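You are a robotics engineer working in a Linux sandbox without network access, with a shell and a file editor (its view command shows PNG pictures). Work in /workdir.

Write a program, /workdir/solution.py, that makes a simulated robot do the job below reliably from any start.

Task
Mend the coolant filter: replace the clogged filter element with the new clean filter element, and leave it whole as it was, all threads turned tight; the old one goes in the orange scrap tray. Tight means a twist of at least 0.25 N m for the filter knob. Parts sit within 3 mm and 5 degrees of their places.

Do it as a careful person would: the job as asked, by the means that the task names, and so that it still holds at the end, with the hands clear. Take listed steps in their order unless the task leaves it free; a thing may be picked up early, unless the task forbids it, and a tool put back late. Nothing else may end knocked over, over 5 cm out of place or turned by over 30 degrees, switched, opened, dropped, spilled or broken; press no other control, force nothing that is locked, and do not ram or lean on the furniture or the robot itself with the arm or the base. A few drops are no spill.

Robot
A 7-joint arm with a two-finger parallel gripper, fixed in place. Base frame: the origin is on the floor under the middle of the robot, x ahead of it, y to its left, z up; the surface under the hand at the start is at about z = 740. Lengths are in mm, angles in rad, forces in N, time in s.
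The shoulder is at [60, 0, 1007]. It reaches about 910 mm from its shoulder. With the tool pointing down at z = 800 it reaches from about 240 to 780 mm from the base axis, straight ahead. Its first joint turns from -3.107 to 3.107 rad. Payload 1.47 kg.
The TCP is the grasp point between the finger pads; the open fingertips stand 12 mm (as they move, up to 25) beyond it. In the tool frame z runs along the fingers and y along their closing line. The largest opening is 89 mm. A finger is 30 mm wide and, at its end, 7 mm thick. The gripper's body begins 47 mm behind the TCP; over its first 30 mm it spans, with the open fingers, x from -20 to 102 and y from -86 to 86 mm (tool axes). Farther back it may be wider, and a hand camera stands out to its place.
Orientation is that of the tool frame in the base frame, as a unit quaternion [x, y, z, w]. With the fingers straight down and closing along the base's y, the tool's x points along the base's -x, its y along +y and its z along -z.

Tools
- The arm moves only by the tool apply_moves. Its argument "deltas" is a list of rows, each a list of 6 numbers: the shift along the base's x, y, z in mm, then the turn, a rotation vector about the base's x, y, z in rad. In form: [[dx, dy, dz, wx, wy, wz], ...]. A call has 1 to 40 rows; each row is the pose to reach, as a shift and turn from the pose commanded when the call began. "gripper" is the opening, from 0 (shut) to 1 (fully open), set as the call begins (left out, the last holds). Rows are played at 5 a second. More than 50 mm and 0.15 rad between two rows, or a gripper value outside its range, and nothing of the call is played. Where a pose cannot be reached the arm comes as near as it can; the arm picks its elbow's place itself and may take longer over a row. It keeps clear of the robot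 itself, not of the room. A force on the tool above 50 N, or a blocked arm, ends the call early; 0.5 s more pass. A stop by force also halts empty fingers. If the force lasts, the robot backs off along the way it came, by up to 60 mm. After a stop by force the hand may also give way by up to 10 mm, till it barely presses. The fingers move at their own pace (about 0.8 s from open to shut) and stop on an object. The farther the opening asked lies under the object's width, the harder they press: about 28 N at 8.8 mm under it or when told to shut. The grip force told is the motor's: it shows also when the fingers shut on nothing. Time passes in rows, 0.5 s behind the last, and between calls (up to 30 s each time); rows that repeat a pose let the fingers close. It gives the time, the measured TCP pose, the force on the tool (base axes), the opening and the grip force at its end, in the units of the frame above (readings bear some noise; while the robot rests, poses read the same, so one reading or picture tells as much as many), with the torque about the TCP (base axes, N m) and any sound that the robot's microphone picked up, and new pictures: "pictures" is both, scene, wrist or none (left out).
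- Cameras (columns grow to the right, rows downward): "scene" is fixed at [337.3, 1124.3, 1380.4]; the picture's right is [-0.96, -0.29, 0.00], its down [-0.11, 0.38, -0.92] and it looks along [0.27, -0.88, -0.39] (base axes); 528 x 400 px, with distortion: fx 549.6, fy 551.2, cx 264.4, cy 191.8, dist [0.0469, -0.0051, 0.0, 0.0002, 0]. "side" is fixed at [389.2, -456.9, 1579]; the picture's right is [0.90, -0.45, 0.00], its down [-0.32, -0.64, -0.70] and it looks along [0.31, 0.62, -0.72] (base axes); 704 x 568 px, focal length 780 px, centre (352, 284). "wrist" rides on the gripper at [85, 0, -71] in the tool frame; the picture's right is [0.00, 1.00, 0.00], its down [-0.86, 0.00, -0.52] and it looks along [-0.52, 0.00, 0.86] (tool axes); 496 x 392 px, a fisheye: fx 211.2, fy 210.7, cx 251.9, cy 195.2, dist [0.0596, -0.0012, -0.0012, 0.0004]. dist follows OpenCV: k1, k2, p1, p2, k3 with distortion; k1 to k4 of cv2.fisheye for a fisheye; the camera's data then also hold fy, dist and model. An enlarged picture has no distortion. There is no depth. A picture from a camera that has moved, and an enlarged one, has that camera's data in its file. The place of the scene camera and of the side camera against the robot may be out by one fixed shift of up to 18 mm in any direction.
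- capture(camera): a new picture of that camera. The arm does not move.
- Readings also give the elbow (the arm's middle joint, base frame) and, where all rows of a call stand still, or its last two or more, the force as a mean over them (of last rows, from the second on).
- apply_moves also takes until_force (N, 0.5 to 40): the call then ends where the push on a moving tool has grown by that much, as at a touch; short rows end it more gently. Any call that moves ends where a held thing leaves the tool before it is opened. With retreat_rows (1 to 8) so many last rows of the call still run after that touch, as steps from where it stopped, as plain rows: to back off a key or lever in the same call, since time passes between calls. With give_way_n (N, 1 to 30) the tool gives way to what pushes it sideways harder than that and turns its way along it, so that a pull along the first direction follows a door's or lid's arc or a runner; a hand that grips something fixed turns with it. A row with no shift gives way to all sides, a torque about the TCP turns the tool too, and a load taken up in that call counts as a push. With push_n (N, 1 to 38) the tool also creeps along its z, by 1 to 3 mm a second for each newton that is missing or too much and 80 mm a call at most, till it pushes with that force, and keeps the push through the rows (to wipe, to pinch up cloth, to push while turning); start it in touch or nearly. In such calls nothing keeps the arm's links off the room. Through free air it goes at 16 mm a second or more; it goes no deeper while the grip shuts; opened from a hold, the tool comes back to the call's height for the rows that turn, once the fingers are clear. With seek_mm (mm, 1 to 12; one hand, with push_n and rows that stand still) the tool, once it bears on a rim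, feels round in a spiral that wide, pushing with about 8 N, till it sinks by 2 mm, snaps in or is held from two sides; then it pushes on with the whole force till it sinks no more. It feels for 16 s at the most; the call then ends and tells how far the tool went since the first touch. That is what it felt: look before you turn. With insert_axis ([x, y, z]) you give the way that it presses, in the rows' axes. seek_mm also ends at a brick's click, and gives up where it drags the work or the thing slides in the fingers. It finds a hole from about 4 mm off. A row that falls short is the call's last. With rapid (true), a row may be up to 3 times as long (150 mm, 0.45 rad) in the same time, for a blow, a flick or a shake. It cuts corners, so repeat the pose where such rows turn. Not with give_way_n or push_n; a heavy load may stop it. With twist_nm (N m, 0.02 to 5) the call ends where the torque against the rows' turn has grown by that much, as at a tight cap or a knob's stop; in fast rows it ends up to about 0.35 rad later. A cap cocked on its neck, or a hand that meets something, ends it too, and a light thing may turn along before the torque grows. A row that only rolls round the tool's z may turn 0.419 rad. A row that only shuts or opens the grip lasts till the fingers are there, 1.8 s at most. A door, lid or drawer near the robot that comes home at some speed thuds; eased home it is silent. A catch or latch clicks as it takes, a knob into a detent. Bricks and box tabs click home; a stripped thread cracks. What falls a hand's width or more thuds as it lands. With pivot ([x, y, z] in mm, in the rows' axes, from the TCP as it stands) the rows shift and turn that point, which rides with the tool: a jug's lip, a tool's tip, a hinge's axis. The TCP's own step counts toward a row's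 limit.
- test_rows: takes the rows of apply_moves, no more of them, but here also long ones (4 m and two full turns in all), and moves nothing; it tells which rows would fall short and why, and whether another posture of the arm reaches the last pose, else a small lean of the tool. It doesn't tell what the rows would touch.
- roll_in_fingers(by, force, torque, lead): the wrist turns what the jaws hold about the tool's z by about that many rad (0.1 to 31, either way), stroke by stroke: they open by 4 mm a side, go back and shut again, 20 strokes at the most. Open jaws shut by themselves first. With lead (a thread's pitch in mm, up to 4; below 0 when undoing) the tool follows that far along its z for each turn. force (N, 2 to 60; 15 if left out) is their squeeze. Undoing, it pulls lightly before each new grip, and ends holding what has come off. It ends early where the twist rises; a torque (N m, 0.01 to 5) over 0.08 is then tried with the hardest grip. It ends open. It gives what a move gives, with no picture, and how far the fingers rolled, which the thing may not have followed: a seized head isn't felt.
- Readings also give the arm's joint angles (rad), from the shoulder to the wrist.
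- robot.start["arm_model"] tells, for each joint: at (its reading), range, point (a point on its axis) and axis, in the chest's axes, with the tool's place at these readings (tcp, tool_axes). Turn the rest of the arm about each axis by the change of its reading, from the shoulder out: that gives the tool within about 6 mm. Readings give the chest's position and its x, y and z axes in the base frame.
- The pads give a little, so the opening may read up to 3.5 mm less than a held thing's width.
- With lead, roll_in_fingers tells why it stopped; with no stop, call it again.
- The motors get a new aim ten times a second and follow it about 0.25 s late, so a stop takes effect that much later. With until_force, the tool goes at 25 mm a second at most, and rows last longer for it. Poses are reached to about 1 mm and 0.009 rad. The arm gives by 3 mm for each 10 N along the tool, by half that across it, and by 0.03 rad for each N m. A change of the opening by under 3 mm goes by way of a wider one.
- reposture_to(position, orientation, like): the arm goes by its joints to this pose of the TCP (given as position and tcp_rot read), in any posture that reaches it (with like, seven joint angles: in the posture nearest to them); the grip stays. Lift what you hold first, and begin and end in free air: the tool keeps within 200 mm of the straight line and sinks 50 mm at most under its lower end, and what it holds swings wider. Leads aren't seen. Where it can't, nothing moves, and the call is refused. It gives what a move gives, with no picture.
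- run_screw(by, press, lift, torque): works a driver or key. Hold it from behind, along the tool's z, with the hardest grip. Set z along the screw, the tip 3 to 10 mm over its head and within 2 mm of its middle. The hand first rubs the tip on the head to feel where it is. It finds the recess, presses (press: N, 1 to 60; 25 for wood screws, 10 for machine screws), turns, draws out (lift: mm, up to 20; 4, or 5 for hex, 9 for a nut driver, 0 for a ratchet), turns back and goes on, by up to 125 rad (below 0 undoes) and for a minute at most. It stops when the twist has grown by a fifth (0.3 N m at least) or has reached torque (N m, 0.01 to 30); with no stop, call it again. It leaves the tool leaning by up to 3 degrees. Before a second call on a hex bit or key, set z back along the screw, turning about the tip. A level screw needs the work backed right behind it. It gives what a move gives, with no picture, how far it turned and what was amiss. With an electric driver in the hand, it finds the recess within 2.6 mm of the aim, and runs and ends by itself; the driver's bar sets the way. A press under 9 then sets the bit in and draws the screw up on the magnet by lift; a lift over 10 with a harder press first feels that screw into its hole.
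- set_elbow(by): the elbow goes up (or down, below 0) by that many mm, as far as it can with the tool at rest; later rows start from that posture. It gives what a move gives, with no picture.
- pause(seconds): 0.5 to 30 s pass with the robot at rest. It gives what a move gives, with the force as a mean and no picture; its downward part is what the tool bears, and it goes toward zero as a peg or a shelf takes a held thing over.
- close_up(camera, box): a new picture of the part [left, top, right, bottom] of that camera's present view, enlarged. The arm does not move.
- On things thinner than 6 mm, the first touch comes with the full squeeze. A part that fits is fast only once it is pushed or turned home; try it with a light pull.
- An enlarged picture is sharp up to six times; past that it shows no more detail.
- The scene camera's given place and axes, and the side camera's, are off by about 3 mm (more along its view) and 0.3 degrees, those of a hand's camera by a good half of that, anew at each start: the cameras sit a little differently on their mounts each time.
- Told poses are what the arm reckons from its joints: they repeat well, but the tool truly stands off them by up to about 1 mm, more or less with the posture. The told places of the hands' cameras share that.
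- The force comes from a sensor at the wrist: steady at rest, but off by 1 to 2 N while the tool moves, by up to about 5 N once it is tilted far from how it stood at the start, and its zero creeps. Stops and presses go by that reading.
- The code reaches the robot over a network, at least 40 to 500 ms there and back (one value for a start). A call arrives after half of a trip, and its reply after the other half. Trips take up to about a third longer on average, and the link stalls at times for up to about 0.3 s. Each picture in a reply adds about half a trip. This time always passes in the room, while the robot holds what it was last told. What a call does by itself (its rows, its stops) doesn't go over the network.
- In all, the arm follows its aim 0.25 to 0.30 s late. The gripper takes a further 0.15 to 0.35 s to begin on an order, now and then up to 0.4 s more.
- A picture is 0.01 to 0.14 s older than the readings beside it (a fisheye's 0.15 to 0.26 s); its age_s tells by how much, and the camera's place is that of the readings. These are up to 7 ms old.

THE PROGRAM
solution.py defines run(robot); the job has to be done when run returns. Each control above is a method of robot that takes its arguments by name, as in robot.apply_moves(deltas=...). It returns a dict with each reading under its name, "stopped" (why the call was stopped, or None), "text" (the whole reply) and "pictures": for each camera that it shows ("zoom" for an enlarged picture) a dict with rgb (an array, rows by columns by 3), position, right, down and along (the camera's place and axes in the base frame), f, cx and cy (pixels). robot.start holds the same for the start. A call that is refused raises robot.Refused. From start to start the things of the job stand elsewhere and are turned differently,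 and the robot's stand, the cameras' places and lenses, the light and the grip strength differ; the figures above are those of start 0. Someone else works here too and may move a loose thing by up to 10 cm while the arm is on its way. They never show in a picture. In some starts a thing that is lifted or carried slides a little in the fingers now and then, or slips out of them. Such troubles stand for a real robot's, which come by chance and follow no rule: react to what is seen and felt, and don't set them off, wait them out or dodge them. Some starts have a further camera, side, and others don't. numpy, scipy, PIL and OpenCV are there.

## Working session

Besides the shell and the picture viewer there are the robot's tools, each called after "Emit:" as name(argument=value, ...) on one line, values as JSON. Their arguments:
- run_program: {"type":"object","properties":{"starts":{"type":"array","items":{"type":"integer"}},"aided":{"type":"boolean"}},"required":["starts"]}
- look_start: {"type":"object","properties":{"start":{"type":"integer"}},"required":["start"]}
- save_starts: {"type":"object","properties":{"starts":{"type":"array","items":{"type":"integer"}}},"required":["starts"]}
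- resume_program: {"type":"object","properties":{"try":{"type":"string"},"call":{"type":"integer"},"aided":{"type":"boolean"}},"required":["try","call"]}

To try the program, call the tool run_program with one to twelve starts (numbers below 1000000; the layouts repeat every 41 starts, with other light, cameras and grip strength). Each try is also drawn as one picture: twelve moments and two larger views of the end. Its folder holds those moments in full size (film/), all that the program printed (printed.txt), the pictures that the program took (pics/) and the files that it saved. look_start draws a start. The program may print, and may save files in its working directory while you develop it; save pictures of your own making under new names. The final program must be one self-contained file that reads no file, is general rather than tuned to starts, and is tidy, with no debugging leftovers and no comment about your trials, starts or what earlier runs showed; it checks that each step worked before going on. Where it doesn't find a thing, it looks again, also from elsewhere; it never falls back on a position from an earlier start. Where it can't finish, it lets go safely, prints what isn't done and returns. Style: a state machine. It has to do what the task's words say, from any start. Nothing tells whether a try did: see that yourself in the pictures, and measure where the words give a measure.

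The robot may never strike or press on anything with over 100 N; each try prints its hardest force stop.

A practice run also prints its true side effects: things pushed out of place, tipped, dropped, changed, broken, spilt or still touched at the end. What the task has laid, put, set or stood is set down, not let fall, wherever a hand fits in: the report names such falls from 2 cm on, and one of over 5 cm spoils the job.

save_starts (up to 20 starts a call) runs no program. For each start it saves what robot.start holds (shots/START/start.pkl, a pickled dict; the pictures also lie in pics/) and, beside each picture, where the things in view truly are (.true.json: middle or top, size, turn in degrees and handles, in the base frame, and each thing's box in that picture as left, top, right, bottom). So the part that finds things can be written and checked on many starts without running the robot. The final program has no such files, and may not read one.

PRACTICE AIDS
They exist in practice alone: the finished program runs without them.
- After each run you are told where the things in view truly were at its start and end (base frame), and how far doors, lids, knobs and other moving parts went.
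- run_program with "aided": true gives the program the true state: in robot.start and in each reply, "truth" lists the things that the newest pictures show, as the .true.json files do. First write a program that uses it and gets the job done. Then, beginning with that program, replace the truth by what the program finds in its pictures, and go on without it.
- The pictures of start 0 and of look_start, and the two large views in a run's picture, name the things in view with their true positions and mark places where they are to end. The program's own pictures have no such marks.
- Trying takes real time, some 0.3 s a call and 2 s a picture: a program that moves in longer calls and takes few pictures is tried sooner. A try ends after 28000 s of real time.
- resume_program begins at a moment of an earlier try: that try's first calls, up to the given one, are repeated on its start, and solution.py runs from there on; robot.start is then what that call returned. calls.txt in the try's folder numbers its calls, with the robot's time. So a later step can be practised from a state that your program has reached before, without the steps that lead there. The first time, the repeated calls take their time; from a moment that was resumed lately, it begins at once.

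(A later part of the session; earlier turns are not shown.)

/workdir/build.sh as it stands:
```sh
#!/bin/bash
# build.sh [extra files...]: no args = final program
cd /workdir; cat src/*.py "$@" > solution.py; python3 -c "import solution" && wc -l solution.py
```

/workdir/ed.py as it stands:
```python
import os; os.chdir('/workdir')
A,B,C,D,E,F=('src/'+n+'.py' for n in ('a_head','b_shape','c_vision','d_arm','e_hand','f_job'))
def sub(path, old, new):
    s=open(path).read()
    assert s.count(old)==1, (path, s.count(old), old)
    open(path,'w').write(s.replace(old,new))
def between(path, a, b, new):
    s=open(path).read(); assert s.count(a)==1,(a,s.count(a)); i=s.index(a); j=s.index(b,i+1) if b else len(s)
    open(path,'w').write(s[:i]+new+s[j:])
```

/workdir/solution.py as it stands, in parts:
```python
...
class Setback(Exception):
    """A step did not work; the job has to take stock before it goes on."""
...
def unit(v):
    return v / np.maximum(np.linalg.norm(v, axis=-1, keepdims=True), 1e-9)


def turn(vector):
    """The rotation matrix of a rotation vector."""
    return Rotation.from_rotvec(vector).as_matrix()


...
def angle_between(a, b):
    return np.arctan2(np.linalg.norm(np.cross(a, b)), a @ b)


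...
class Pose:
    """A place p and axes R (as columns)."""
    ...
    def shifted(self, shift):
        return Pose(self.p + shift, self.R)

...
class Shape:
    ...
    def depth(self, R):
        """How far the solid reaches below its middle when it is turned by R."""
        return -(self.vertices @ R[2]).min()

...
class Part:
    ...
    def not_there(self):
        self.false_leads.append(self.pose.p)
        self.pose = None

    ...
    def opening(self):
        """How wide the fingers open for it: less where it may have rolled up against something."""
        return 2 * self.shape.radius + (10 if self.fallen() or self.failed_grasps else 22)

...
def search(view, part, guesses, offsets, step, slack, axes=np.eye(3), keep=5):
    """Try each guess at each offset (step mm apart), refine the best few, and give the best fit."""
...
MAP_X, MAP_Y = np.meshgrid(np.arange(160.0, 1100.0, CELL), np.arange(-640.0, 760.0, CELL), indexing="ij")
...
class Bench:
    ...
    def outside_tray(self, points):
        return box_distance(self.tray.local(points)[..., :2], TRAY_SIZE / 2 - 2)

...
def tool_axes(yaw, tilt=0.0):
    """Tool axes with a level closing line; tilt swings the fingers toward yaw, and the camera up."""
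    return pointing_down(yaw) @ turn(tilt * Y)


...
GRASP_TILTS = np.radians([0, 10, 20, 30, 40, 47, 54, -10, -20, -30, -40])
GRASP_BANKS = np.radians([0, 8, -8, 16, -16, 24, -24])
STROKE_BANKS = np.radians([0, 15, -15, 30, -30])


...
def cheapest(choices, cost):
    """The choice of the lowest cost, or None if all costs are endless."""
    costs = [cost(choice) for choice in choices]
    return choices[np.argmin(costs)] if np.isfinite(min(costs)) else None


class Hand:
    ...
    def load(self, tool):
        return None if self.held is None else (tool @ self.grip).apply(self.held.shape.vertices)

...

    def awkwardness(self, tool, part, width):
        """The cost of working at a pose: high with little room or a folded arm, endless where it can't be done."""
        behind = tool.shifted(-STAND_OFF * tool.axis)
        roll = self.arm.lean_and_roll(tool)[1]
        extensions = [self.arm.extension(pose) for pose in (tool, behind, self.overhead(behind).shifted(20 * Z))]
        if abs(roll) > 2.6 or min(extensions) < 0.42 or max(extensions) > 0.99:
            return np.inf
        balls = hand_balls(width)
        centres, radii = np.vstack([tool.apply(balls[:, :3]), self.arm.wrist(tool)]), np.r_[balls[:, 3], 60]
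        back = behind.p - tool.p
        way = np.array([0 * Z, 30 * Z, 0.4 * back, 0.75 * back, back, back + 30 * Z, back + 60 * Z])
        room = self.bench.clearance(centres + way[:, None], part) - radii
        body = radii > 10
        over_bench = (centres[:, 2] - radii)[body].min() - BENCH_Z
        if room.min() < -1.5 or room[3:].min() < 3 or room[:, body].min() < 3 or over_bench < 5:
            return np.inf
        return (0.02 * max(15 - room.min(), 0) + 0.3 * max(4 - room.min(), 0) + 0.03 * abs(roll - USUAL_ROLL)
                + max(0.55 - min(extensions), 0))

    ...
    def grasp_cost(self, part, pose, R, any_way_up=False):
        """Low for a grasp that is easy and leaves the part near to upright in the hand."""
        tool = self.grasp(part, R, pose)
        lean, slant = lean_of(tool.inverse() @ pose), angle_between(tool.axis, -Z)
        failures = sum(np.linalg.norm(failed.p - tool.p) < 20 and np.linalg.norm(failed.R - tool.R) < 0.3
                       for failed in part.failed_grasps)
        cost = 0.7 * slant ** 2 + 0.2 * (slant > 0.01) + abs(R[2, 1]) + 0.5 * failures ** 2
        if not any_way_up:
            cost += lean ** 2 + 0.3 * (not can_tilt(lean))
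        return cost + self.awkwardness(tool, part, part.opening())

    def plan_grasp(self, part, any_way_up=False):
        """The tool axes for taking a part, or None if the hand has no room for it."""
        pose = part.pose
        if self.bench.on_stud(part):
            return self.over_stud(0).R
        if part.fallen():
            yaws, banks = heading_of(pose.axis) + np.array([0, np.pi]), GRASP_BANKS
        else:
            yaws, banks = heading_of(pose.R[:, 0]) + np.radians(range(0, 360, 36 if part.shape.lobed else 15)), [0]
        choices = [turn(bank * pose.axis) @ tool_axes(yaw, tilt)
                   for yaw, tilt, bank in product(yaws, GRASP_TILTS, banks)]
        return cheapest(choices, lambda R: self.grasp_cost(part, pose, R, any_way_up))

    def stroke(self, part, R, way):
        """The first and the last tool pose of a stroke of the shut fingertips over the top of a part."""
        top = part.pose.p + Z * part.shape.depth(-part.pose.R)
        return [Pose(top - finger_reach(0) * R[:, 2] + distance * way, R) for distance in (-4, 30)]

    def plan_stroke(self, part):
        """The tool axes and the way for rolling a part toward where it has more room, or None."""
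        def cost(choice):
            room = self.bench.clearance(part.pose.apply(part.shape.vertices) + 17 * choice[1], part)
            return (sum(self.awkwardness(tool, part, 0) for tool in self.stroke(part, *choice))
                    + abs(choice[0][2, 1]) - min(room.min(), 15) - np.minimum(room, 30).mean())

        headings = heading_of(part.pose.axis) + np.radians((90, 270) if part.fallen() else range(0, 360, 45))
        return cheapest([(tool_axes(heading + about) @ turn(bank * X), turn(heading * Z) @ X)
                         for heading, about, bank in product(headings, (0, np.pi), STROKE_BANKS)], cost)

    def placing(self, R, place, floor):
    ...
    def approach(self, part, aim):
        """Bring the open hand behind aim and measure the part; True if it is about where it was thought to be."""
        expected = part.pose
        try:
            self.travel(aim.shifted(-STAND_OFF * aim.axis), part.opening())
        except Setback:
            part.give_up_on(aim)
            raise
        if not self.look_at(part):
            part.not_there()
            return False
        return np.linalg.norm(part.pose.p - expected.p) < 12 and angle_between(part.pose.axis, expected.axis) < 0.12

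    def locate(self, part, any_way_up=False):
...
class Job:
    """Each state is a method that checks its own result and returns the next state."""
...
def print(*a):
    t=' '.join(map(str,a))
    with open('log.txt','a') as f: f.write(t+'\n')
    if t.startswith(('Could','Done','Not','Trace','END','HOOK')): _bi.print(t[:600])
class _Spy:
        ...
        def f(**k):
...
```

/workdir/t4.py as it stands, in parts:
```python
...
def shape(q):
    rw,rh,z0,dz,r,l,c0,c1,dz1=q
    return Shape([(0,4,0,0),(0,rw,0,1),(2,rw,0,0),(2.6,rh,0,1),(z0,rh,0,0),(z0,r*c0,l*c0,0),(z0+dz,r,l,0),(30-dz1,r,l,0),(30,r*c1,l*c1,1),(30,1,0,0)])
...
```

Emit:
run_program(starts=[94,99,123,125,127,129,131,133,137,139,141,142], aided=true)

```text
start 94: the program ran to its end; ended at 1036 s after 384 calls; force stops 0; side effects: none; picture: runs/023_start94/film.png
truly, at the start (base frame, mm): clean filter element middle [607.0, 30.0, 775.0], turned -4.0 degrees; filter bowl middle [730.0, 30.0, 817.0], turned -90.0 degrees; filter knob middle [729.0, 30.0, 873.0], turned -90.0 degrees; orange scrap tray top [626.0, 197.0, 744.0], turned -122.0 degrees; scrap tray middle [626.0, 197.0, 757.0], turned -122.0 degrees
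truly, at the end (base frame, mm): clean filter element middle [731.0, 30.0, 811.0], turned -46.0 degrees; filter bowl middle [731.0, 31.0, 817.0], turned -92.0 degrees; filter knob middle [729.0, 29.0, 873.0], turned -32.0 degrees; clogged filter element middle [631.0, 198.0, 766.0], turned -152.0 degrees; orange scrap tray top [628.0, 192.0, 744.0], turned -125.0 degrees
HOOK laid clogged element at [730.6 255.7 744. ]
Could not put the clogged element in the scrap tray: the clogged element slipped out of the fingers
HOOK laid clean element at [581.06 300.82 744.  ]
Could not fit the clean element: the clean element slipped out of the fingers
Done: the element is changed, the old one is in the tray, the knob bears 0.44 N m.
END INSPECT {'SCRAP_ELEMENT': 1, 'FIT_ELEMENT': 1}

start 99: the program ran to its end; ended at 744 s after 275 calls; force stops 0; side effects: none; picture: runs/023_start99/film.png
truly, at the start (base frame, mm): clean filter element middle [557.0, 164.0, 775.0], turned 71.0 degrees; filter bowl middle [680.0, 80.0, 817.0], turned -90.0 degrees; filter knob middle [679.0, 80.0, 873.0], turned -90.0 degrees; orange scrap tray top [666.0, 289.0, 744.0], turned -91.0 degrees
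truly, at the end (base frame, mm): clean filter element middle [680.0, 80.0, 811.0], turned 64.0 degrees; filter bowl middle [680.0, 81.0, 817.0], turned -127.0 degrees; filter knob middle [680.0, 79.0, 873.0], turned -21.0 degrees; clogged filter element middle [651.0, 260.0, 766.0], turned 48.0 degrees; orange scrap tray top [673.0, 290.0, 744.0], turned -92.0 degrees
HOOK laid bowl at [709.04 397.   744.  ]
Could not lift off the bowl: the bowl slipped out of the fingers
HOOK laid clogged element at [571.   333.18 744.  ]
Could not put the clogged element in the scrap tray: the clogged element slipped out of the fingers
Done: the element is changed, the old one is in the tray, the knob bears 0.47 N m.
END INSPECT {'REMOVE_BOWL': 1, 'SCRAP_ELEMENT': 1}

start 123: the program ran to its end; ended at 708 s after 292 calls; force stops 0; side effects: none; picture: runs/023_start123/film.png
truly, at the start (base frame, mm): clean filter element middle [621.0, 6.0, 775.0], turned 100.0 degrees; filter bowl middle [730.0, 30.0, 817.0], turned -90.0 degrees; filter knob middle [729.0, 30.0, 873.0], turned -90.0 degrees; orange scrap tray top [648.0, 258.0, 744.0], turned -55.0 degrees
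truly, at the end (base frame, mm): clean filter element middle [621.0, 6.0, 775.0], turned 100.0 degrees; filter bowl middle [520.0, -40.0, 781.0], turned -103.0 degrees; filter knob middle [542.0, 79.0, 755.0], turned 78.0 degrees; clogged filter element middle [728.0, 299.0, 762.0], turned 42.0 degrees; orange scrap tray top [644.0, 256.0, 744.0], turned -55.0 degrees
HOOK laid clogged element at [741.96 283.95 744.  ]
Could not put the clogged element in the scrap tray: the clogged element slipped out of the fingers
Could not put the clogged element in the scrap tray: the clogged element is out of reach
Could not put the clogged element in the scrap tray: the clogged element is out of reach
Could not put the clogged element in the scrap tray: the clogged element is nowhere to be seen
Could not put the clogged element in the scrap tray: the clogged element is nowhere to be seen
Could not put the clogged element in the scrap tray: the clogged element is nowhere to be seen
Not done: put the clogged element in the scrap tray; fit the clean element; put the bowl back; start the knob on its thread; screw the knob down; make sure that the knob is tight; look the work over
END SCRAP_ELEMENT {'SCRAP_ELEMENT': 6}

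start 125: the program ran to its end; ended at 875 s after 348 calls; force stops 0; side effects: none; picture: runs/023_start125/film.png
truly, at the start (base frame, mm): clean filter element middle [444.0, -83.0, 775.0], turned -170.0 degrees; filter bowl middle [680.0, -20.0, 817.0], turned -90.0 degrees; filter knob middle [679.0, -20.0, 873.0], turned -90.0 degrees; orange scrap tray top [565.0, 181.0, 744.0], turned -99.0 degrees; scrap tray middle [565.0, 181.0, 757.0], turned -99.0 degrees
truly, at the end (base frame, mm): clean filter element middle [680.0, -20.0, 811.0], turned 141.0 degrees; filter bowl middle [680.0, -19.0, 817.0], turned -81.0 degrees; filter knob middle [679.0, -21.0, 873.0], turned -34.0 degrees; clogged filter element middle [565.0, 181.0, 766.0], turned -130.0 degrees; orange scrap tray top [564.0, 180.0, 744.0], turned -99.0 degrees; scrap tray middle [564.0, 180.0, 757.0], turned -99.0 degrees
HOOK laid clogged element at [664.47 191.52 744.  ]
Could not put the clogged element in the scrap tray: the clogged element slipped out of the fingers
HOOK laid clean element at [612.13 280.81 744.  ]
Could not fit the clean element: the clean element slipped out of the fingers
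Done: the element is changed, the old one is in the tray, the knob bears 0.47 N m.
END INSPECT {'SCRAP_ELEMENT': 1, 'FIT_ELEMENT': 1}

start 127: the program ran to its end; ended at 850 s after 324 calls; force stops 0; side effects: none; picture: runs/023_start127/film.png
truly, at the start (base frame, mm): clean filter element middle [750.0, -208.0, 775.0], turned 173.0 degrees; filter bowl middle [730.0, 30.0, 817.0], turned -90.0 degrees; filter knob middle [729.0, 30.0, 873.0], turned -90.0 degrees; orange scrap tray top [595.0, 271.0, 744.0], turned -126.0 degrees; scrap tray middle [595.0, 271.0, 757.0], turned -126.0 degrees
truly, at the end (base frame, mm): clean filter element middle [731.0, 30.0, 811.0], turned 162.0 degrees; filter bowl middle [730.0, 30.0, 817.0], turned -124.0 degrees; filter knob middle [729.0, 29.0, 873.0], turned -31.0 degrees; clogged filter element middle [603.0, 273.0, 766.0], turned -132.0 degrees; orange scrap tray top [599.0, 270.0, 744.0], turned -128.0 degrees
HOOK laid clogged element at [682.16 337.41 744.  ]
Could not put the clogged element in the scrap tray: the clogged element slipped out of the fingers
HOOK laid bowl at [529.93 350.24 744.  ]
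Could not put the bowl back: the bowl slipped out of the fingers
Done: the element is changed, the old one is in the tray, the knob bears 0.50 N m.
END INSPECT {'SCRAP_ELEMENT': 1, 'FIT_BOWL': 1}

start 129: the program ran to its end; ended at 1002 s after 437 calls; force stops 0; side effects: none; picture: runs/023_start129/film.png
truly, at the start (base frame, mm): clean filter element middle [692.0, -54.0, 775.0], turned 111.0 degrees; filter bowl middle [630.0, 130.0, 817.0], turned -90.0 degrees; filter knob middle [629.0, 130.0, 873.0], turned -90.0 degrees; orange scrap tray top [586.0, 370.0, 744.0], turned -116.0 degrees
truly, at the end (base frame, mm): clean filter element middle [630.0, 131.0, 811.0], turned 121.0 degrees; filter bowl middle [649.0, 472.0, 768.0], turned 63.0 degrees; filter knob middle [482.0, 120.0, 755.0], turned 105.0 degrees; clogged filter element middle [589.0, 377.0, 766.0], turned -150.0 degrees; orange scrap tray top [587.0, 375.0, 744.0], turned -117.0 degrees; scrap tray middle [587.0, 375.0, 757.0], turned -117.0 degrees
HOOK laid clogged element at [549.19 274.58 744.  ]
Could not put the clogged element in the scrap tray: the clogged element slipped out of the fingers
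Could not put the clogged element in the scrap tray: the arm fell short of a pose
HOOK laid bowl at [650.88 466.95 744.  ]
Could not put the bowl back: the bowl slipped out of the fingers
Could not put the bowl back: the bowl is out of reach
Could not put the bowl back: the bowl is out of reach
Could not put the bowl back: the bowl is out of reach
Could not put the bowl back: the bowl is nowhere to be seen
Could not put the bowl back: the bowl is nowhere to be seen
Could not put the bowl back: the bowl is nowhere to be seen
Not done: put the bowl back; start the knob on its thread; screw the knob down; make sure that the knob is tight; look the work over
END FIT_BOWL {'SCRAP_ELEMENT': 2, 'FIT_BOWL': 7}

start 131: the program ran to its end; ended at 773 s after 299 calls; force stops 0; side effects: none; picture: runs/023_start131/film.png
truly, at the start (base frame, mm): clean filter element middle [644.0, -111.0, 775.0], turned 95.0 degrees; filter bowl middle [730.0, -20.0, 817.0], turned -90.0 degrees; filter knob middle [729.0, -20.0, 873.0], turned -90.0 degrees; orange scrap tray top [607.0, 224.0, 744.0], turned -85.0 degrees
truly, at the end (base frame, mm): clean filter element middle [730.0, -20.0, 811.0], turned 105.0 degrees; filter bowl middle [730.0, -20.0, 817.0], turned 119.0 degrees; filter knob middle [729.0, -21.0, 873.0], turned -32.0 degrees; clogged filter element middle [607.0, 215.0, 766.0], turned -129.0 degrees; orange scrap tray top [607.0, 217.0, 744.0], turned -83.0 degrees
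HOOK laid clogged element at [602.23 326.89 744.  ]
Could not put the clogged element in the scrap tray: the clogged element slipped out of the fingers
HOOK laid bowl at [513.38 161.56 744.  ]
Could not put the bowl back: the bowl slipped out of the fingers
Done: the element is changed, the old one is in the tray, the knob bears 0.50 N m.
END INSPECT {'SCRAP_ELEMENT': 1, 'FIT_BOWL': 1}

start 133: the program ran to its end; ended at 906 s after 340 calls; force stops 0; side effects: none; picture: runs/023_start133/film.png
truly, at the start (base frame, mm): clean filter element middle [583.0, -34.0, 775.0], turned -152.0 degrees; filter bowl middle [630.0, 130.0, 817.0], turned -90.0 degrees; filter knob middle [629.0, 130.0, 873.0], turned -90.0 degrees; orange scrap tray top [487.0, 233.0, 744.0], turned -125.0 degrees
truly, at the end (base frame, mm): clean filter element middle [631.0, 130.0, 811.0], turned -16.0 degrees; filter bowl middle [630.0, 131.0, 817.0], turned -119.0 degrees; filter knob middle [630.0, 129.0, 873.0], turned 10.0 degrees; clogged filter element middle [492.0, 239.0, 766.0], turned -150.0 degrees; orange scrap tray top [490.0, 236.0, 744.0], turned -124.0 degrees; scrap tray middle [490.0, 236.0, 757.0], turned -124.0 degrees
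HOOK laid clogged element at [434.29 143.87 744.  ]
Could not put the clogged element in the scrap tray: the clogged element slipped out of the fingers
HOOK laid clean element at [521.28 345.24 744.  ]
Could not fit the clean element: the clean element slipped out of the fingers
Done: the element is changed, the old one is in the tray, the knob bears 0.51 N m.
END INSPECT {'SCRAP_ELEMENT': 1, 'FIT_ELEMENT': 1}

start 137: the program ran to its end; ended at 1020 s after 379 calls; force stops 0; side effects: none; picture: runs/023_start137/film.png
truly, at the start (base frame, mm): clean filter element middle [646.0, -67.0, 775.0], turned -127.0 degrees; filter bowl middle [680.0, 80.0, 817.0], turned -90.0 degrees; filter knob middle [679.0, 80.0, 873.0], turned -90.0 degrees; orange scrap tray top [621.0, 339.0, 744.0], turned -95.0 degrees; scrap tray middle [621.0, 339.0, 757.0], turned -95.0 degrees
truly, at the end (base frame, mm): clean filter element middle [680.0, 80.0, 811.0], turned -98.0 degrees; filter bowl middle [680.0, 80.0, 817.0], turned -6.0 degrees; filter knob middle [680.0, 79.0, 873.0], turned -20.0 degrees; clogged filter element middle [625.0, 349.0, 766.0], turned -150.0 degrees; orange scrap tray top [620.0, 345.0, 744.0], turned -94.0 degrees
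HOOK laid clogged element at [665.73 232.96 744.  ]
Could not put the clogged element in the scrap tray: the clogged element slipped out of the fingers
HOOK laid bowl at [526.93 374.39 744.  ]
Could not put the bowl back: the bowl slipped out of the fingers
Could not put the bowl back: a move was stopped: stopped in row 8: the held thing left the tool; the commanded pose is now the measured one
Done: the element is changed, the old one is in the tray, the knob bears 0.44 N m.
END INSPECT {'SCRAP_ELEMENT': 1, 'FIT_BOWL': 2}

start 139: the program ran to its end; ended at 827 s after 286 calls; force stops 0; side effects: none; picture: runs/023_start139/film.png
truly, at the start (base frame, mm): clean filter element middle [814.0, -49.0, 775.0], turned -139.0 degrees; filter bowl middle [680.0, -20.0, 817.0], turned -90.0 degrees; filter knob middle [679.0, -20.0, 873.0], turned -90.0 degrees; orange scrap tray top [556.0, 201.0, 744.0], turned -128.0 degrees; scrap tray middle [556.0, 201.0, 757.0], turned -128.0 degrees
truly, at the end (base frame, mm): clean filter element middle [681.0, -20.0, 811.0], turned 176.0 degrees; filter bowl middle [681.0, -20.0, 817.0], turned -79.0 degrees; filter knob middle [679.0, -21.0, 873.0], turned -31.0 degrees; clogged filter element middle [558.0, 201.0, 766.0], turned -150.0 degrees; orange scrap tray top [553.0, 203.0, 744.0], turned -129.0 degrees; scrap tray middle [553.0, 203.0, 757.0], turned -129.0 degrees
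HOOK laid clogged element at [632.62 142.63 744.  ]
Could not put the clogged element in the scrap tray: the clogged element slipped out of the fingers
HOOK no place
Done: the element is changed, the old one is in the tray, the knob bears 0.50 N m.
END INSPECT {'SCRAP_ELEMENT': 1}

start 141: the program ran to its end; ended at 1375 s after 603 calls; force stops 0; side effects: none; picture: runs/023_start141/film.png
truly, at the start (base frame, mm): clean filter element middle [485.0, -239.0, 775.0], turned 54.0 degrees; filter bowl middle [630.0, -20.0, 817.0], turned -90.0 degrees; filter knob middle [629.0, -20.0, 873.0], turned -90.0 degrees; orange scrap tray top [498.0, 225.0, 744.0], turned -107.0 degrees; scrap tray middle [498.0, 225.0, 757.0], turned -107.0 degrees
truly, at the end (base frame, mm): clean filter element middle [631.0, -20.0, 811.0], turned 86.0 degrees; filter bowl middle [550.0, 336.0, 767.0], turned 72.0 degrees; filter knob middle [481.0, -21.0, 755.0], turned 71.0 degrees; clogged filter element middle [496.0, 241.0, 766.0], turned -132.0 degrees; orange scrap tray top [500.0, 245.0, 744.0], turned -108.0 degrees; scrap tray middle [500.0, 245.0, 757.0], turned -108.0 degrees; seal carton middle [940.0, 410.0, 780.0], turned -86.0 degrees
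HOOK laid bowl at [552.21 321.78 744.  ]
Could not lift off the bowl: the bowl slipped out of the fingers
HOOK laid clogged element at [588.25 208.95 744.  ]
Could not put the clogged element in the scrap tray: the clogged element slipped out of the fingers
Could not put the clogged element in the scrap tray: the clogged element is not in the tray
Could not put the bowl back: the fingers have not closed on the bowl, or on more than it
Could not put the bowl back: the fingers have not closed on the bowl, or on more than it
Could not put the bowl back: the fingers have not closed on the bowl, or on more than it
Could not put the bowl back: the fingers have not closed on the bowl, or on more than it
Could not put the bowl back: the fingers have not closed on the bowl, or on more than it
Could not put the bowl back: the fingers have not closed on the bowl, or on more than it
Could not put the bowl back: the fingers have not closed on the bowl, or on more than it
Could not put the bowl back: the fingers have not closed on the bowl, or on more than it
Could not put the bowl back: the fingers have not closed on the bowl, or on more than it
Could not put the bowl back: the fingers have not closed on the bowl, or on more than it
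Could not put the bowl back: the fingers have not closed on the bowl, or on more than it
Could not put the bowl back: the fingers have not closed on the bowl, or on more than it
Not done: put the bowl back; start the knob on its thread; screw the knob down; make sure that the knob is tight; look the work over
END FIT_BOWL {'REMOVE_BOWL': 1, 'SCRAP_ELEMENT': 2, 'FIT_BOWL': 12}

start 142: the program ran to its end; ended at 677 s after 293 calls; force stops 0; side effects: none; picture: runs/023_start142/film.png
truly, at the start (base frame, mm): clean filter element middle [680.0, -100.0, 775.0], turned 162.0 degrees; filter bowl middle [730.0, 80.0, 817.0], turned -90.0 degrees; filter knob middle [729.0, 80.0, 873.0], turned -90.0 degrees; orange scrap tray top [612.0, 258.0, 744.0], turned -69.0 degrees
truly, at the end (base frame, mm): clean filter element middle [680.0, -100.0, 775.0], turned 162.0 degrees; filter bowl middle [541.0, -40.0, 781.0], turned -107.0 degrees; filter knob middle [581.0, 58.0, 755.0], turned 73.0 degrees; clogged filter element middle [688.0, 317.0, 762.0], turned -161.0 degrees; orange scrap tray top [607.0, 255.0, 744.0], turned -68.0 degrees; scrap tray middle [607.0, 255.0, 757.0], turned -68.0 degrees
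HOOK laid clogged element at [681.12 338.   744.  ]
Could not put the clogged element in the scrap tray: the clogged element slipped out of the fingers
Could not put the clogged element in the scrap tray: the clogged element is out of reach
Could not put the clogged element in the scrap tray: the clogged element is out of reach
Could not put the clogged element in the scrap tray: the clogged element is nowhere to be seen
Could not put the clogged element in the scrap tray: the clogged element is nowhere to be seen
Could not put the clogged element in the scrap tray: the clogged element is nowhere to be seen
Not done: put the clogged element in the scrap tray; fit the clean element; put the bowl back; start the knob on its thread; screw the knob down; make sure that the knob is tight; look the work over
END SCRAP_ELEMENT {'SCRAP_ELEMENT': 6}
```

```bash
cd /workdir && grep -n -B5 "have not closed" runs/023_start141/log.txt | sed -E 's/ t=[0-9.]+| M=\[[^]]*\]| q=\[[^]]*\]| el=\[[^]]*\]//g' | cut -c1-230 | head -45; grep -B2 "have not closed" runs/023_start141/log.txt | grep -o "0.47}.* w=[0-9.]*" | sed -E 's/M=\[[^]]*\]//'
```

```text
233-   [215] 2  p=[488.9, 350.9, 804.1] F=[0.2, 0.3, 0.1] w=65.9 g=0.2 q7=1.943
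234-   [216] 12 {'until_force': 6} p=[521.1, 330.4, 780.0] F=[0.3, 0.4, 0.0] w=65.9 g=0.0 q7=1.958
235-  FIT [217] bowl n=1 p=[542.89 317.78 766.51] ax=[-0.97  0.25 -0.01] tilt=90.7 sup=0.77 col=1.00 intool=[ 2.41 -0.01 28.57] lean=-37.6 err=[-2.11  1.78 -0.49] ttilt=90 0.3s
236-   [218] 2 {'gripper': 0.47} p=[521.3, 330.8, 781.2] F=[0.5, 0.2, 3.0] w=58.5 g=28.0 q7=1.957
237-   [219] 2 {'gripper': 0.91} p=[520.5, 330.0, 780.4] F=[-0.2, 0.5, 0.1] w=80.3 g=0.0 q7=1.963
238:Could not put the bowl back: the fingers have not closed on the bowl, or on more than it
--
308-   [266] 2  p=[503.1, 352.3, 812.4] F=[0.1, 0.5, 0.2] w=65.5 g=0.1 q7=-1.412
309-   [267] 12 {'until_force': 6} p=[526.6, 330.5, 781.3] F=[0.3, 0.7, 0.0] w=65.5 g=0.0 q7=-1.393
310-  FIT [268] bowl n=1 p=[544.24 319.24 767.23] ax=[-0.96  0.28 -0.  ] tilt=90.1 sup=0.90 col=0.47 intool=[-5.73  0.09 24.6 ] lean=50.1 err=[-0.76  1.24  0.23] ttilt=90 0.3s
311-   [269] 2 {'gripper': 0.47} p=[526.4, 330.9, 781.8] F=[0.4, 0.0, 2.0] w=58.1 g=28.1 q7=-1.388
312-   [270] 2 {'gripper': 0.91} p=[526.4, 330.7, 781.0] F=[0.5, 0.3, 0.2] w=80.3 g=0.1 q7=-1.386
313:Could not put the bowl back: the fingers have not closed on the bowl, or on more than it
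--
328-   [283] 2  p=[502.2, 354.4, 812.3] F=[0.1, 0.6, 0.1] w=65.5 g=0.0 q7=1.789
329-   [284] 12 {'until_force': 6} p=[526.2, 333.1, 781.3] F=[0.2, 0.8, 0.0] w=65.5 g=0.1 q7=1.805
330-  FIT [285] bowl n=1 p=[543.9  320.63 767.02] ax=[-0.96  0.27 -0.02] tilt=91.3 sup=0.79 col=0.95 intool=[ 5.47  0.98 25.31] lean=-51.4 err=[-1.1   1.63  0.02] ttilt=90 0.3s
331-   [286] 2 {'gripper': 0.47} p=[526.4, 333.2, 782.4] F=[0.5, 0.1, 2.8] w=58.1 g=27.9 q7=1.803
332-   [287] 2 {'gripper': 0.91} p=[526.7, 332.8, 781.3] F=[0.3, 0.4, 0.2] w=80.3 g=0.0 q7=1.805
333:Could not put the bowl back: the fingers have not closed on the bowl, or on more than it
--
405-   [336] 13 {'until_force': 6} p=[522.4, 335.3, 780.4] F=[0.1, 0.4, 0.4] w=65.5 g=0.0 q7=1.941
406-  FIT [337] bowl n=1 p=[543.82 323.22 766.91] ax=[-0.96  0.29  0.  ] tilt=89.8 sup=0.75 col=0.99 intool=[ 2.33  0.24 27.96] lean=-35.8 err=[-2.18  2.22 -0.09] ttilt=90 0.3s
407-   [338] 2  p=[521.5, 336.2, 780.2] F=[0.3, 0.4, 0.5] w=65.5 g=0.2 q7=1.943
408-   [339] 2 {'gripper': 0.47} p=[521.9, 336.0, 781.3] F=[0.4, 0.1, 2.7] w=58.1 g=27.8 q7=1.943
409-   [340] 2 {'gripper': 0.91} p=[521.8, 336.2, 780.2] F=[0.6, 0.1, 0.3] w=80.3 g=0.1 q7=1.944
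410:Could not put the bowl back: the fingers have not closed on the bowl, or on more than it
--
427-   [355] 2  p=[504.2, 358.0, 812.2] F=[0.5, 0.4, 0.3] w=65.5 g=0.0 q7=-1.491
428-   [356] 13 {'until_force': 6} p=[528.7, 336.2, 780.8] F=[0.2, 0.2, 0.1] w=65.5 g=0.0 q7=-1.47
429-  FIT [357] bowl n=1 p=[545.97 324.03 767.26] ax=[-0.96  0.29  0.  ] tilt=89.9 sup=0.91 col=0.46 intool=[-5.52 -0.59 24.51] lean=49.7 err=[-0.03  1.03  0.26] ttilt=90 0.3s
430-   [358] 2 {'gripper': 0.47} p=[529.0, 336.1, 782.3] F=[0.2, -0.1, 2.5] w=58.1 g=28.1 q7=-1.471
431-   [359] 2 {'gripper': 0.91} p=[528.8, 336.3, 781.3] F=[0.4, 0.4, -0.1] w=81.0 g=0.2 q7=-1.471
432:Could not put the bowl back: the fingers have not closed on the bowl, or on more than it
--
447-   [372] 2  p=[505.0, 360.1, 812.3] F=[0.6, 0.5, 0.0] w=65.9 g=0.0 q7=1.726
448-   [373] 12 {'until_force': 6} p=[528.5, 338.3, 780.6] F=[0.4, 0.2, 0.2] w=65.9 g=0.0 q7=1.745
449-  FIT [374] bowl n=1 p=[546.01 326.41 767.32] ax=[-0.96  0.28 -0.02] tilt=91.4 sup=0.79 col=0.93 intool=[ 5.8   0.52 24.32] lean=-51.7 err=[-0.99  1.41  0.32] ttilt=90 0.3s
450-   [375] 2 {'gripper': 0.47} p=[528.6, 338.4, 781.8] F=[0.7, -0.2, 2.8] w=58.1 g=28.3 q7=1.744
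451-   [376] 2 {'gripper': 0.91} p=[528.6, 338.3, 780.7] F=[0.4, 0.4, 0.3] w=80.3 g=0.0 q7=1.745
452:Could not put the bowl back: the fingers have not closed on the bowl, or on more than it
--
522-   [422] 2  p=[528.7, 357.2, 819.0] F=[0.6, 0.2, -0.1] w=66.2 g=0.0 q7=-1.887
523-   [423] 13 {'until_force': 6} p=[538.8, 337.0, 780.2] F=[0.1, 0.3, 0.0] w=66.2 g=0.0 q7=-1.871
524-  FIT [424] bowl n=1 p=[546.89 327.64 767.2 ] ax=[-0.96  0.29  0.  ] tilt=89.9 sup=0.95 col=0.96 intool=[-5.1  -0.49 17.01] lean=70.0 err=[-0.11  0.64  0.2 ] ttilt=90 0.3s
0.47} p=[521.3, 330.8, 781.2] F=[0.5, 0.2, 3.0]  w=58.5
0.47} p=[526.4, 330.9, 781.8] F=[0.4, 0.0, 2.0]  w=58.1
0.47} p=[526.4, 333.2, 782.4] F=[0.5, 0.1, 2.8]  w=58.1
0.47} p=[521.9, 336.0, 781.3] F=[0.4, 0.1, 2.7]  w=58.1
0.47} p=[529.0, 336.1, 782.3] F=[0.2, -0.1, 2.5]  w=58.1
0.47} p=[528.6, 338.4, 781.8] F=[0.7, -0.2, 2.8]  w=58.1
0.47} p=[538.9, 336.9, 781.6] F=[0.4, -0.5, 3.0]  w=58.1
0.47} p=[539.8, 338.2, 781.4] F=[0.5, -0.1, 3.0]  w=58.1
0.47} p=[540.0, 339.8, 781.2] F=[0.5, -0.1, 2.8]  w=58.1
0.47} p=[539.7, 341.6, 780.7] F=[0.5, 0.4, 3.1]  w=58.1
0.47} p=[524.6, 348.2, 780.8] F=[0.2, 0.6, 2.9]  w=58.1
0.47} p=[525.8, 349.7, 780.5] F=[-0.3, 0.4, 0.5]  w=58.1
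```

```bash
cd /workdir && cat > e1.py <<'E'
from ed import *
sub(E,'''    def awkwardness(self, tool, part, width):
''','''    def awkwardness(self, tool, part, width, least_room=-1.5):
''')
sub(E,"if room.min() < -1.5 or","if room.min() < least_room or")
sub(E,'''        return cost + self.awkwardness(tool, part, part.opening())

    def plan_grasp''','''        return cost + max(self.awkwardness(tool, part, width, least_room=4 if part.failed_grasps else -1.5)
                          for width in (part.opening(), part.shape.girth))

    def plan_grasp''')
sub(E,'''        top = part.pose.p + Z * part.shape.depth(-part.pose.R)
''','''        top = part.pose.p + unit(Z - R[2, 0] * R[:, 0]) * part.shape.depth(-part.pose.R)
''')
sub(E,'''        return cheapest([(tool_axes(heading + about) @ turn(bank * X), turn(heading * Z) @ X)
                         for heading, about, bank in product(headings, (0, np.pi), STROKE_BANKS)], cost)
''','''        return cheapest([(tool_axes(heading + about, tilt) @ turn(bank * X), turn(heading * Z) @ X)
                         for heading, about, tilt, bank in product(headings, (0, np.pi), BANKS, BANKS)], cost)
''')
sub(E,'''                    + abs(choice[0][2, 1]) - min''','''                    + angle_between(choice[0][:, 2], -Z) - min''')
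sub(E,'''GRASP_BANKS = np.radians([0, 8, -8, 16, -16, 24, -24])
STROKE_BANKS = np.radians([0, 15, -15, 30, -30])
''','''BANKS = np.radians([0, 8, -8, 16, -16, 24, -24])
''')
sub(E,"np.array([0, np.pi]), GRASP_BANKS","np.array([0, np.pi]), BANKS")
sub(E,'''            part.not_there()
            raise Setback(f"the {part.name} is out of reach")
''','''            part.not_there()
            part.failed_grasps = []
            raise Setback(f"the {part.name} is out of reach")
''')
E
python3 e1.py && ./build.sh && cat > t18.py <<'E'
import sys,pickle,glob,re,time; import numpy as np
import solution as S
from solution import *
np.set_printoptions(precision=2,suppress=True,linewidth=200)
class Rb: start=pickle.load(open(sorted(glob.glob('shots/*/start.pkl'))[0],'rb'))
for run,name in (('023_start123','clogged'),('023_start129','bowl'),('023_start142','clogged'),('023_start141','bowl'),('022_start99','clogged')):
    job=Job(Rb); L=open(f'runs/{run}/log.txt').read(); views,fits=pickle.load(open(f'runs/{run}/log.pkl','rb'))
    h=re.search(r'HEAD \[(.*?)\] (\S+)',L); job.bench.head=Pose([float(x) for x in h.group(1).split()],turn(np.radians(float(h.group(2)))*Z))
    t=re.findall(r'TRAY \(array\(\[(.*?)\]\), (\d+)',L)[-5]; job.bench.tray=Pose([float(x) for x in t[0].split(',')],turn(np.radians(float(t[1]))*Z))
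    job.bench.margin=job.bench.head.p[0]+110-MAP_X+np.maximum(np.abs(MAP_Y-job.bench.head.p[1])-170,0)*3; job.bench.wall_y=-500
    part=getattr(job,name); f=[f for f in fits if f['part']==part.name and f['sup']>.72 and np.linalg.norm(f['p']-f['truth']['centre'])<8][-1]
    part.pose=Pose(f['p'],f['R']); hand=job.hand
    d=lambda R:None if R is None else (R[:,2],round(np.degrees(angle_between(R[:,2],-Z))))
    for k in range(3):
        c=time.time(); g=hand.plan_grasp(part,name=='clogged'); c1=time.time(); s=hand.plan_stroke(part)
        print(run,part.pose.p,part.pose.axis,'gap %.1f'%(job.bench.outside_tray(part.pose.p)-2-part.shape.radius),'grasp',d(g),'stroke',s and (d(s[0]),s[1]),'%.1f %.1f'%(c1-c,time.time()-c1))
        if g is not None or s is None: break
        part.pose=part.pose.shifted(16*s[1])
E
python3 t18.py
```

```text
1659 solution.py
023_start123 [729.86 300.19 760.35] [-0.67  0.74 -0.01] gap 5.4 grasp None stroke ((array([ 0.28, -0.11, -0.95]), 18), array([0.74, 0.67, 0.  ])) 0.2 0.6
023_start123 [741.67 310.97 760.35] [-0.67  0.74 -0.01] gap 21.3 grasp None stroke ((array([ 0.2 ,  0.19, -0.96]), 16), array([0.74, 0.67, 0.  ])) 0.2 0.6
023_start123 [753.49 321.76 760.35] [-0.67  0.74 -0.01] gap 37.1 grasp (array([ 0.33, -0.16, -0.93]), 21) stroke ((array([ 0.3 ,  0.08, -0.95]), 18), array([0.74, 0.67, 0.  ])) 0.2 0.6
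023_start129 [648.47 472.41 766.19] [-0.9   0.44 -0.01] gap 13.6 grasp None stroke ((array([ 0.12,  0.25, -0.96]), 16), array([0.44, 0.9 , 0.  ])) 0.2 0.6
023_start129 [655.5  486.78 766.19] [-0.9   0.44 -0.01] gap 29.6 grasp (array([ 0.62, -0.19, -0.76]), 41) stroke ((array([ 0.24,  0.18, -0.95]), 18), array([0.44, 0.9 , 0.  ])) 0.2 0.6
023_start142 [687.66 316.84 762.29] [-0.33  0.94 -0.  ] gap 8.7 grasp None stroke ((array([ 0.13,  0.05, -0.99]), 8), array([0.94, 0.33, 0.  ])) 0.3 0.6
023_start142 [702.78 322.08 762.29] [-0.33  0.94 -0.  ] gap 24.7 grasp (array([ 0.13,  0.05, -0.99]), 8) stroke ((array([ 0.26,  0.09, -0.96]), 16), array([0.94, 0.33, 0.  ])) 0.2 0.6
023_start141 [547.89 336.5  766.54] [-0.95  0.3   0.01] gap 3.6 grasp None stroke ((array([ 0.,  0., -1.]), 0), array([0.3 , 0.95, 0.  ])) 0.3 0.8
023_start141 [552.74 351.75 766.54] [-0.95  0.3   0.01] gap 19.6 grasp (array([ 0.7 , -0.47, -0.54]), 57) stroke ((array([ 0.,  0., -1.]), 0), array([0.3 , 0.95, 0.  ])) 0.3 0.7
022_start99 [684.52 393.67 760.54] [1.   0.05 0.01] gap 4.7 grasp None stroke ((array([ 0.13,  0.14, -0.98]), 11), array([-0.05,  1.  ,  0.  ])) 0.3 0.6
022_start99 [683.71 409.65 760.54] [1.   0.05 0.01] gap 20.7 grasp (array([ 0.52, -0.33, -0.79]), 38) stroke ((array([ 0.28,  0.01, -0.96]), 16), array([-0.05,  1.  ,  0.  ])) 0.3 0.7
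```

```bash
cd /workdir && ./build.sh dev.py h_wall.py
```

```text
1750 solution.py
```

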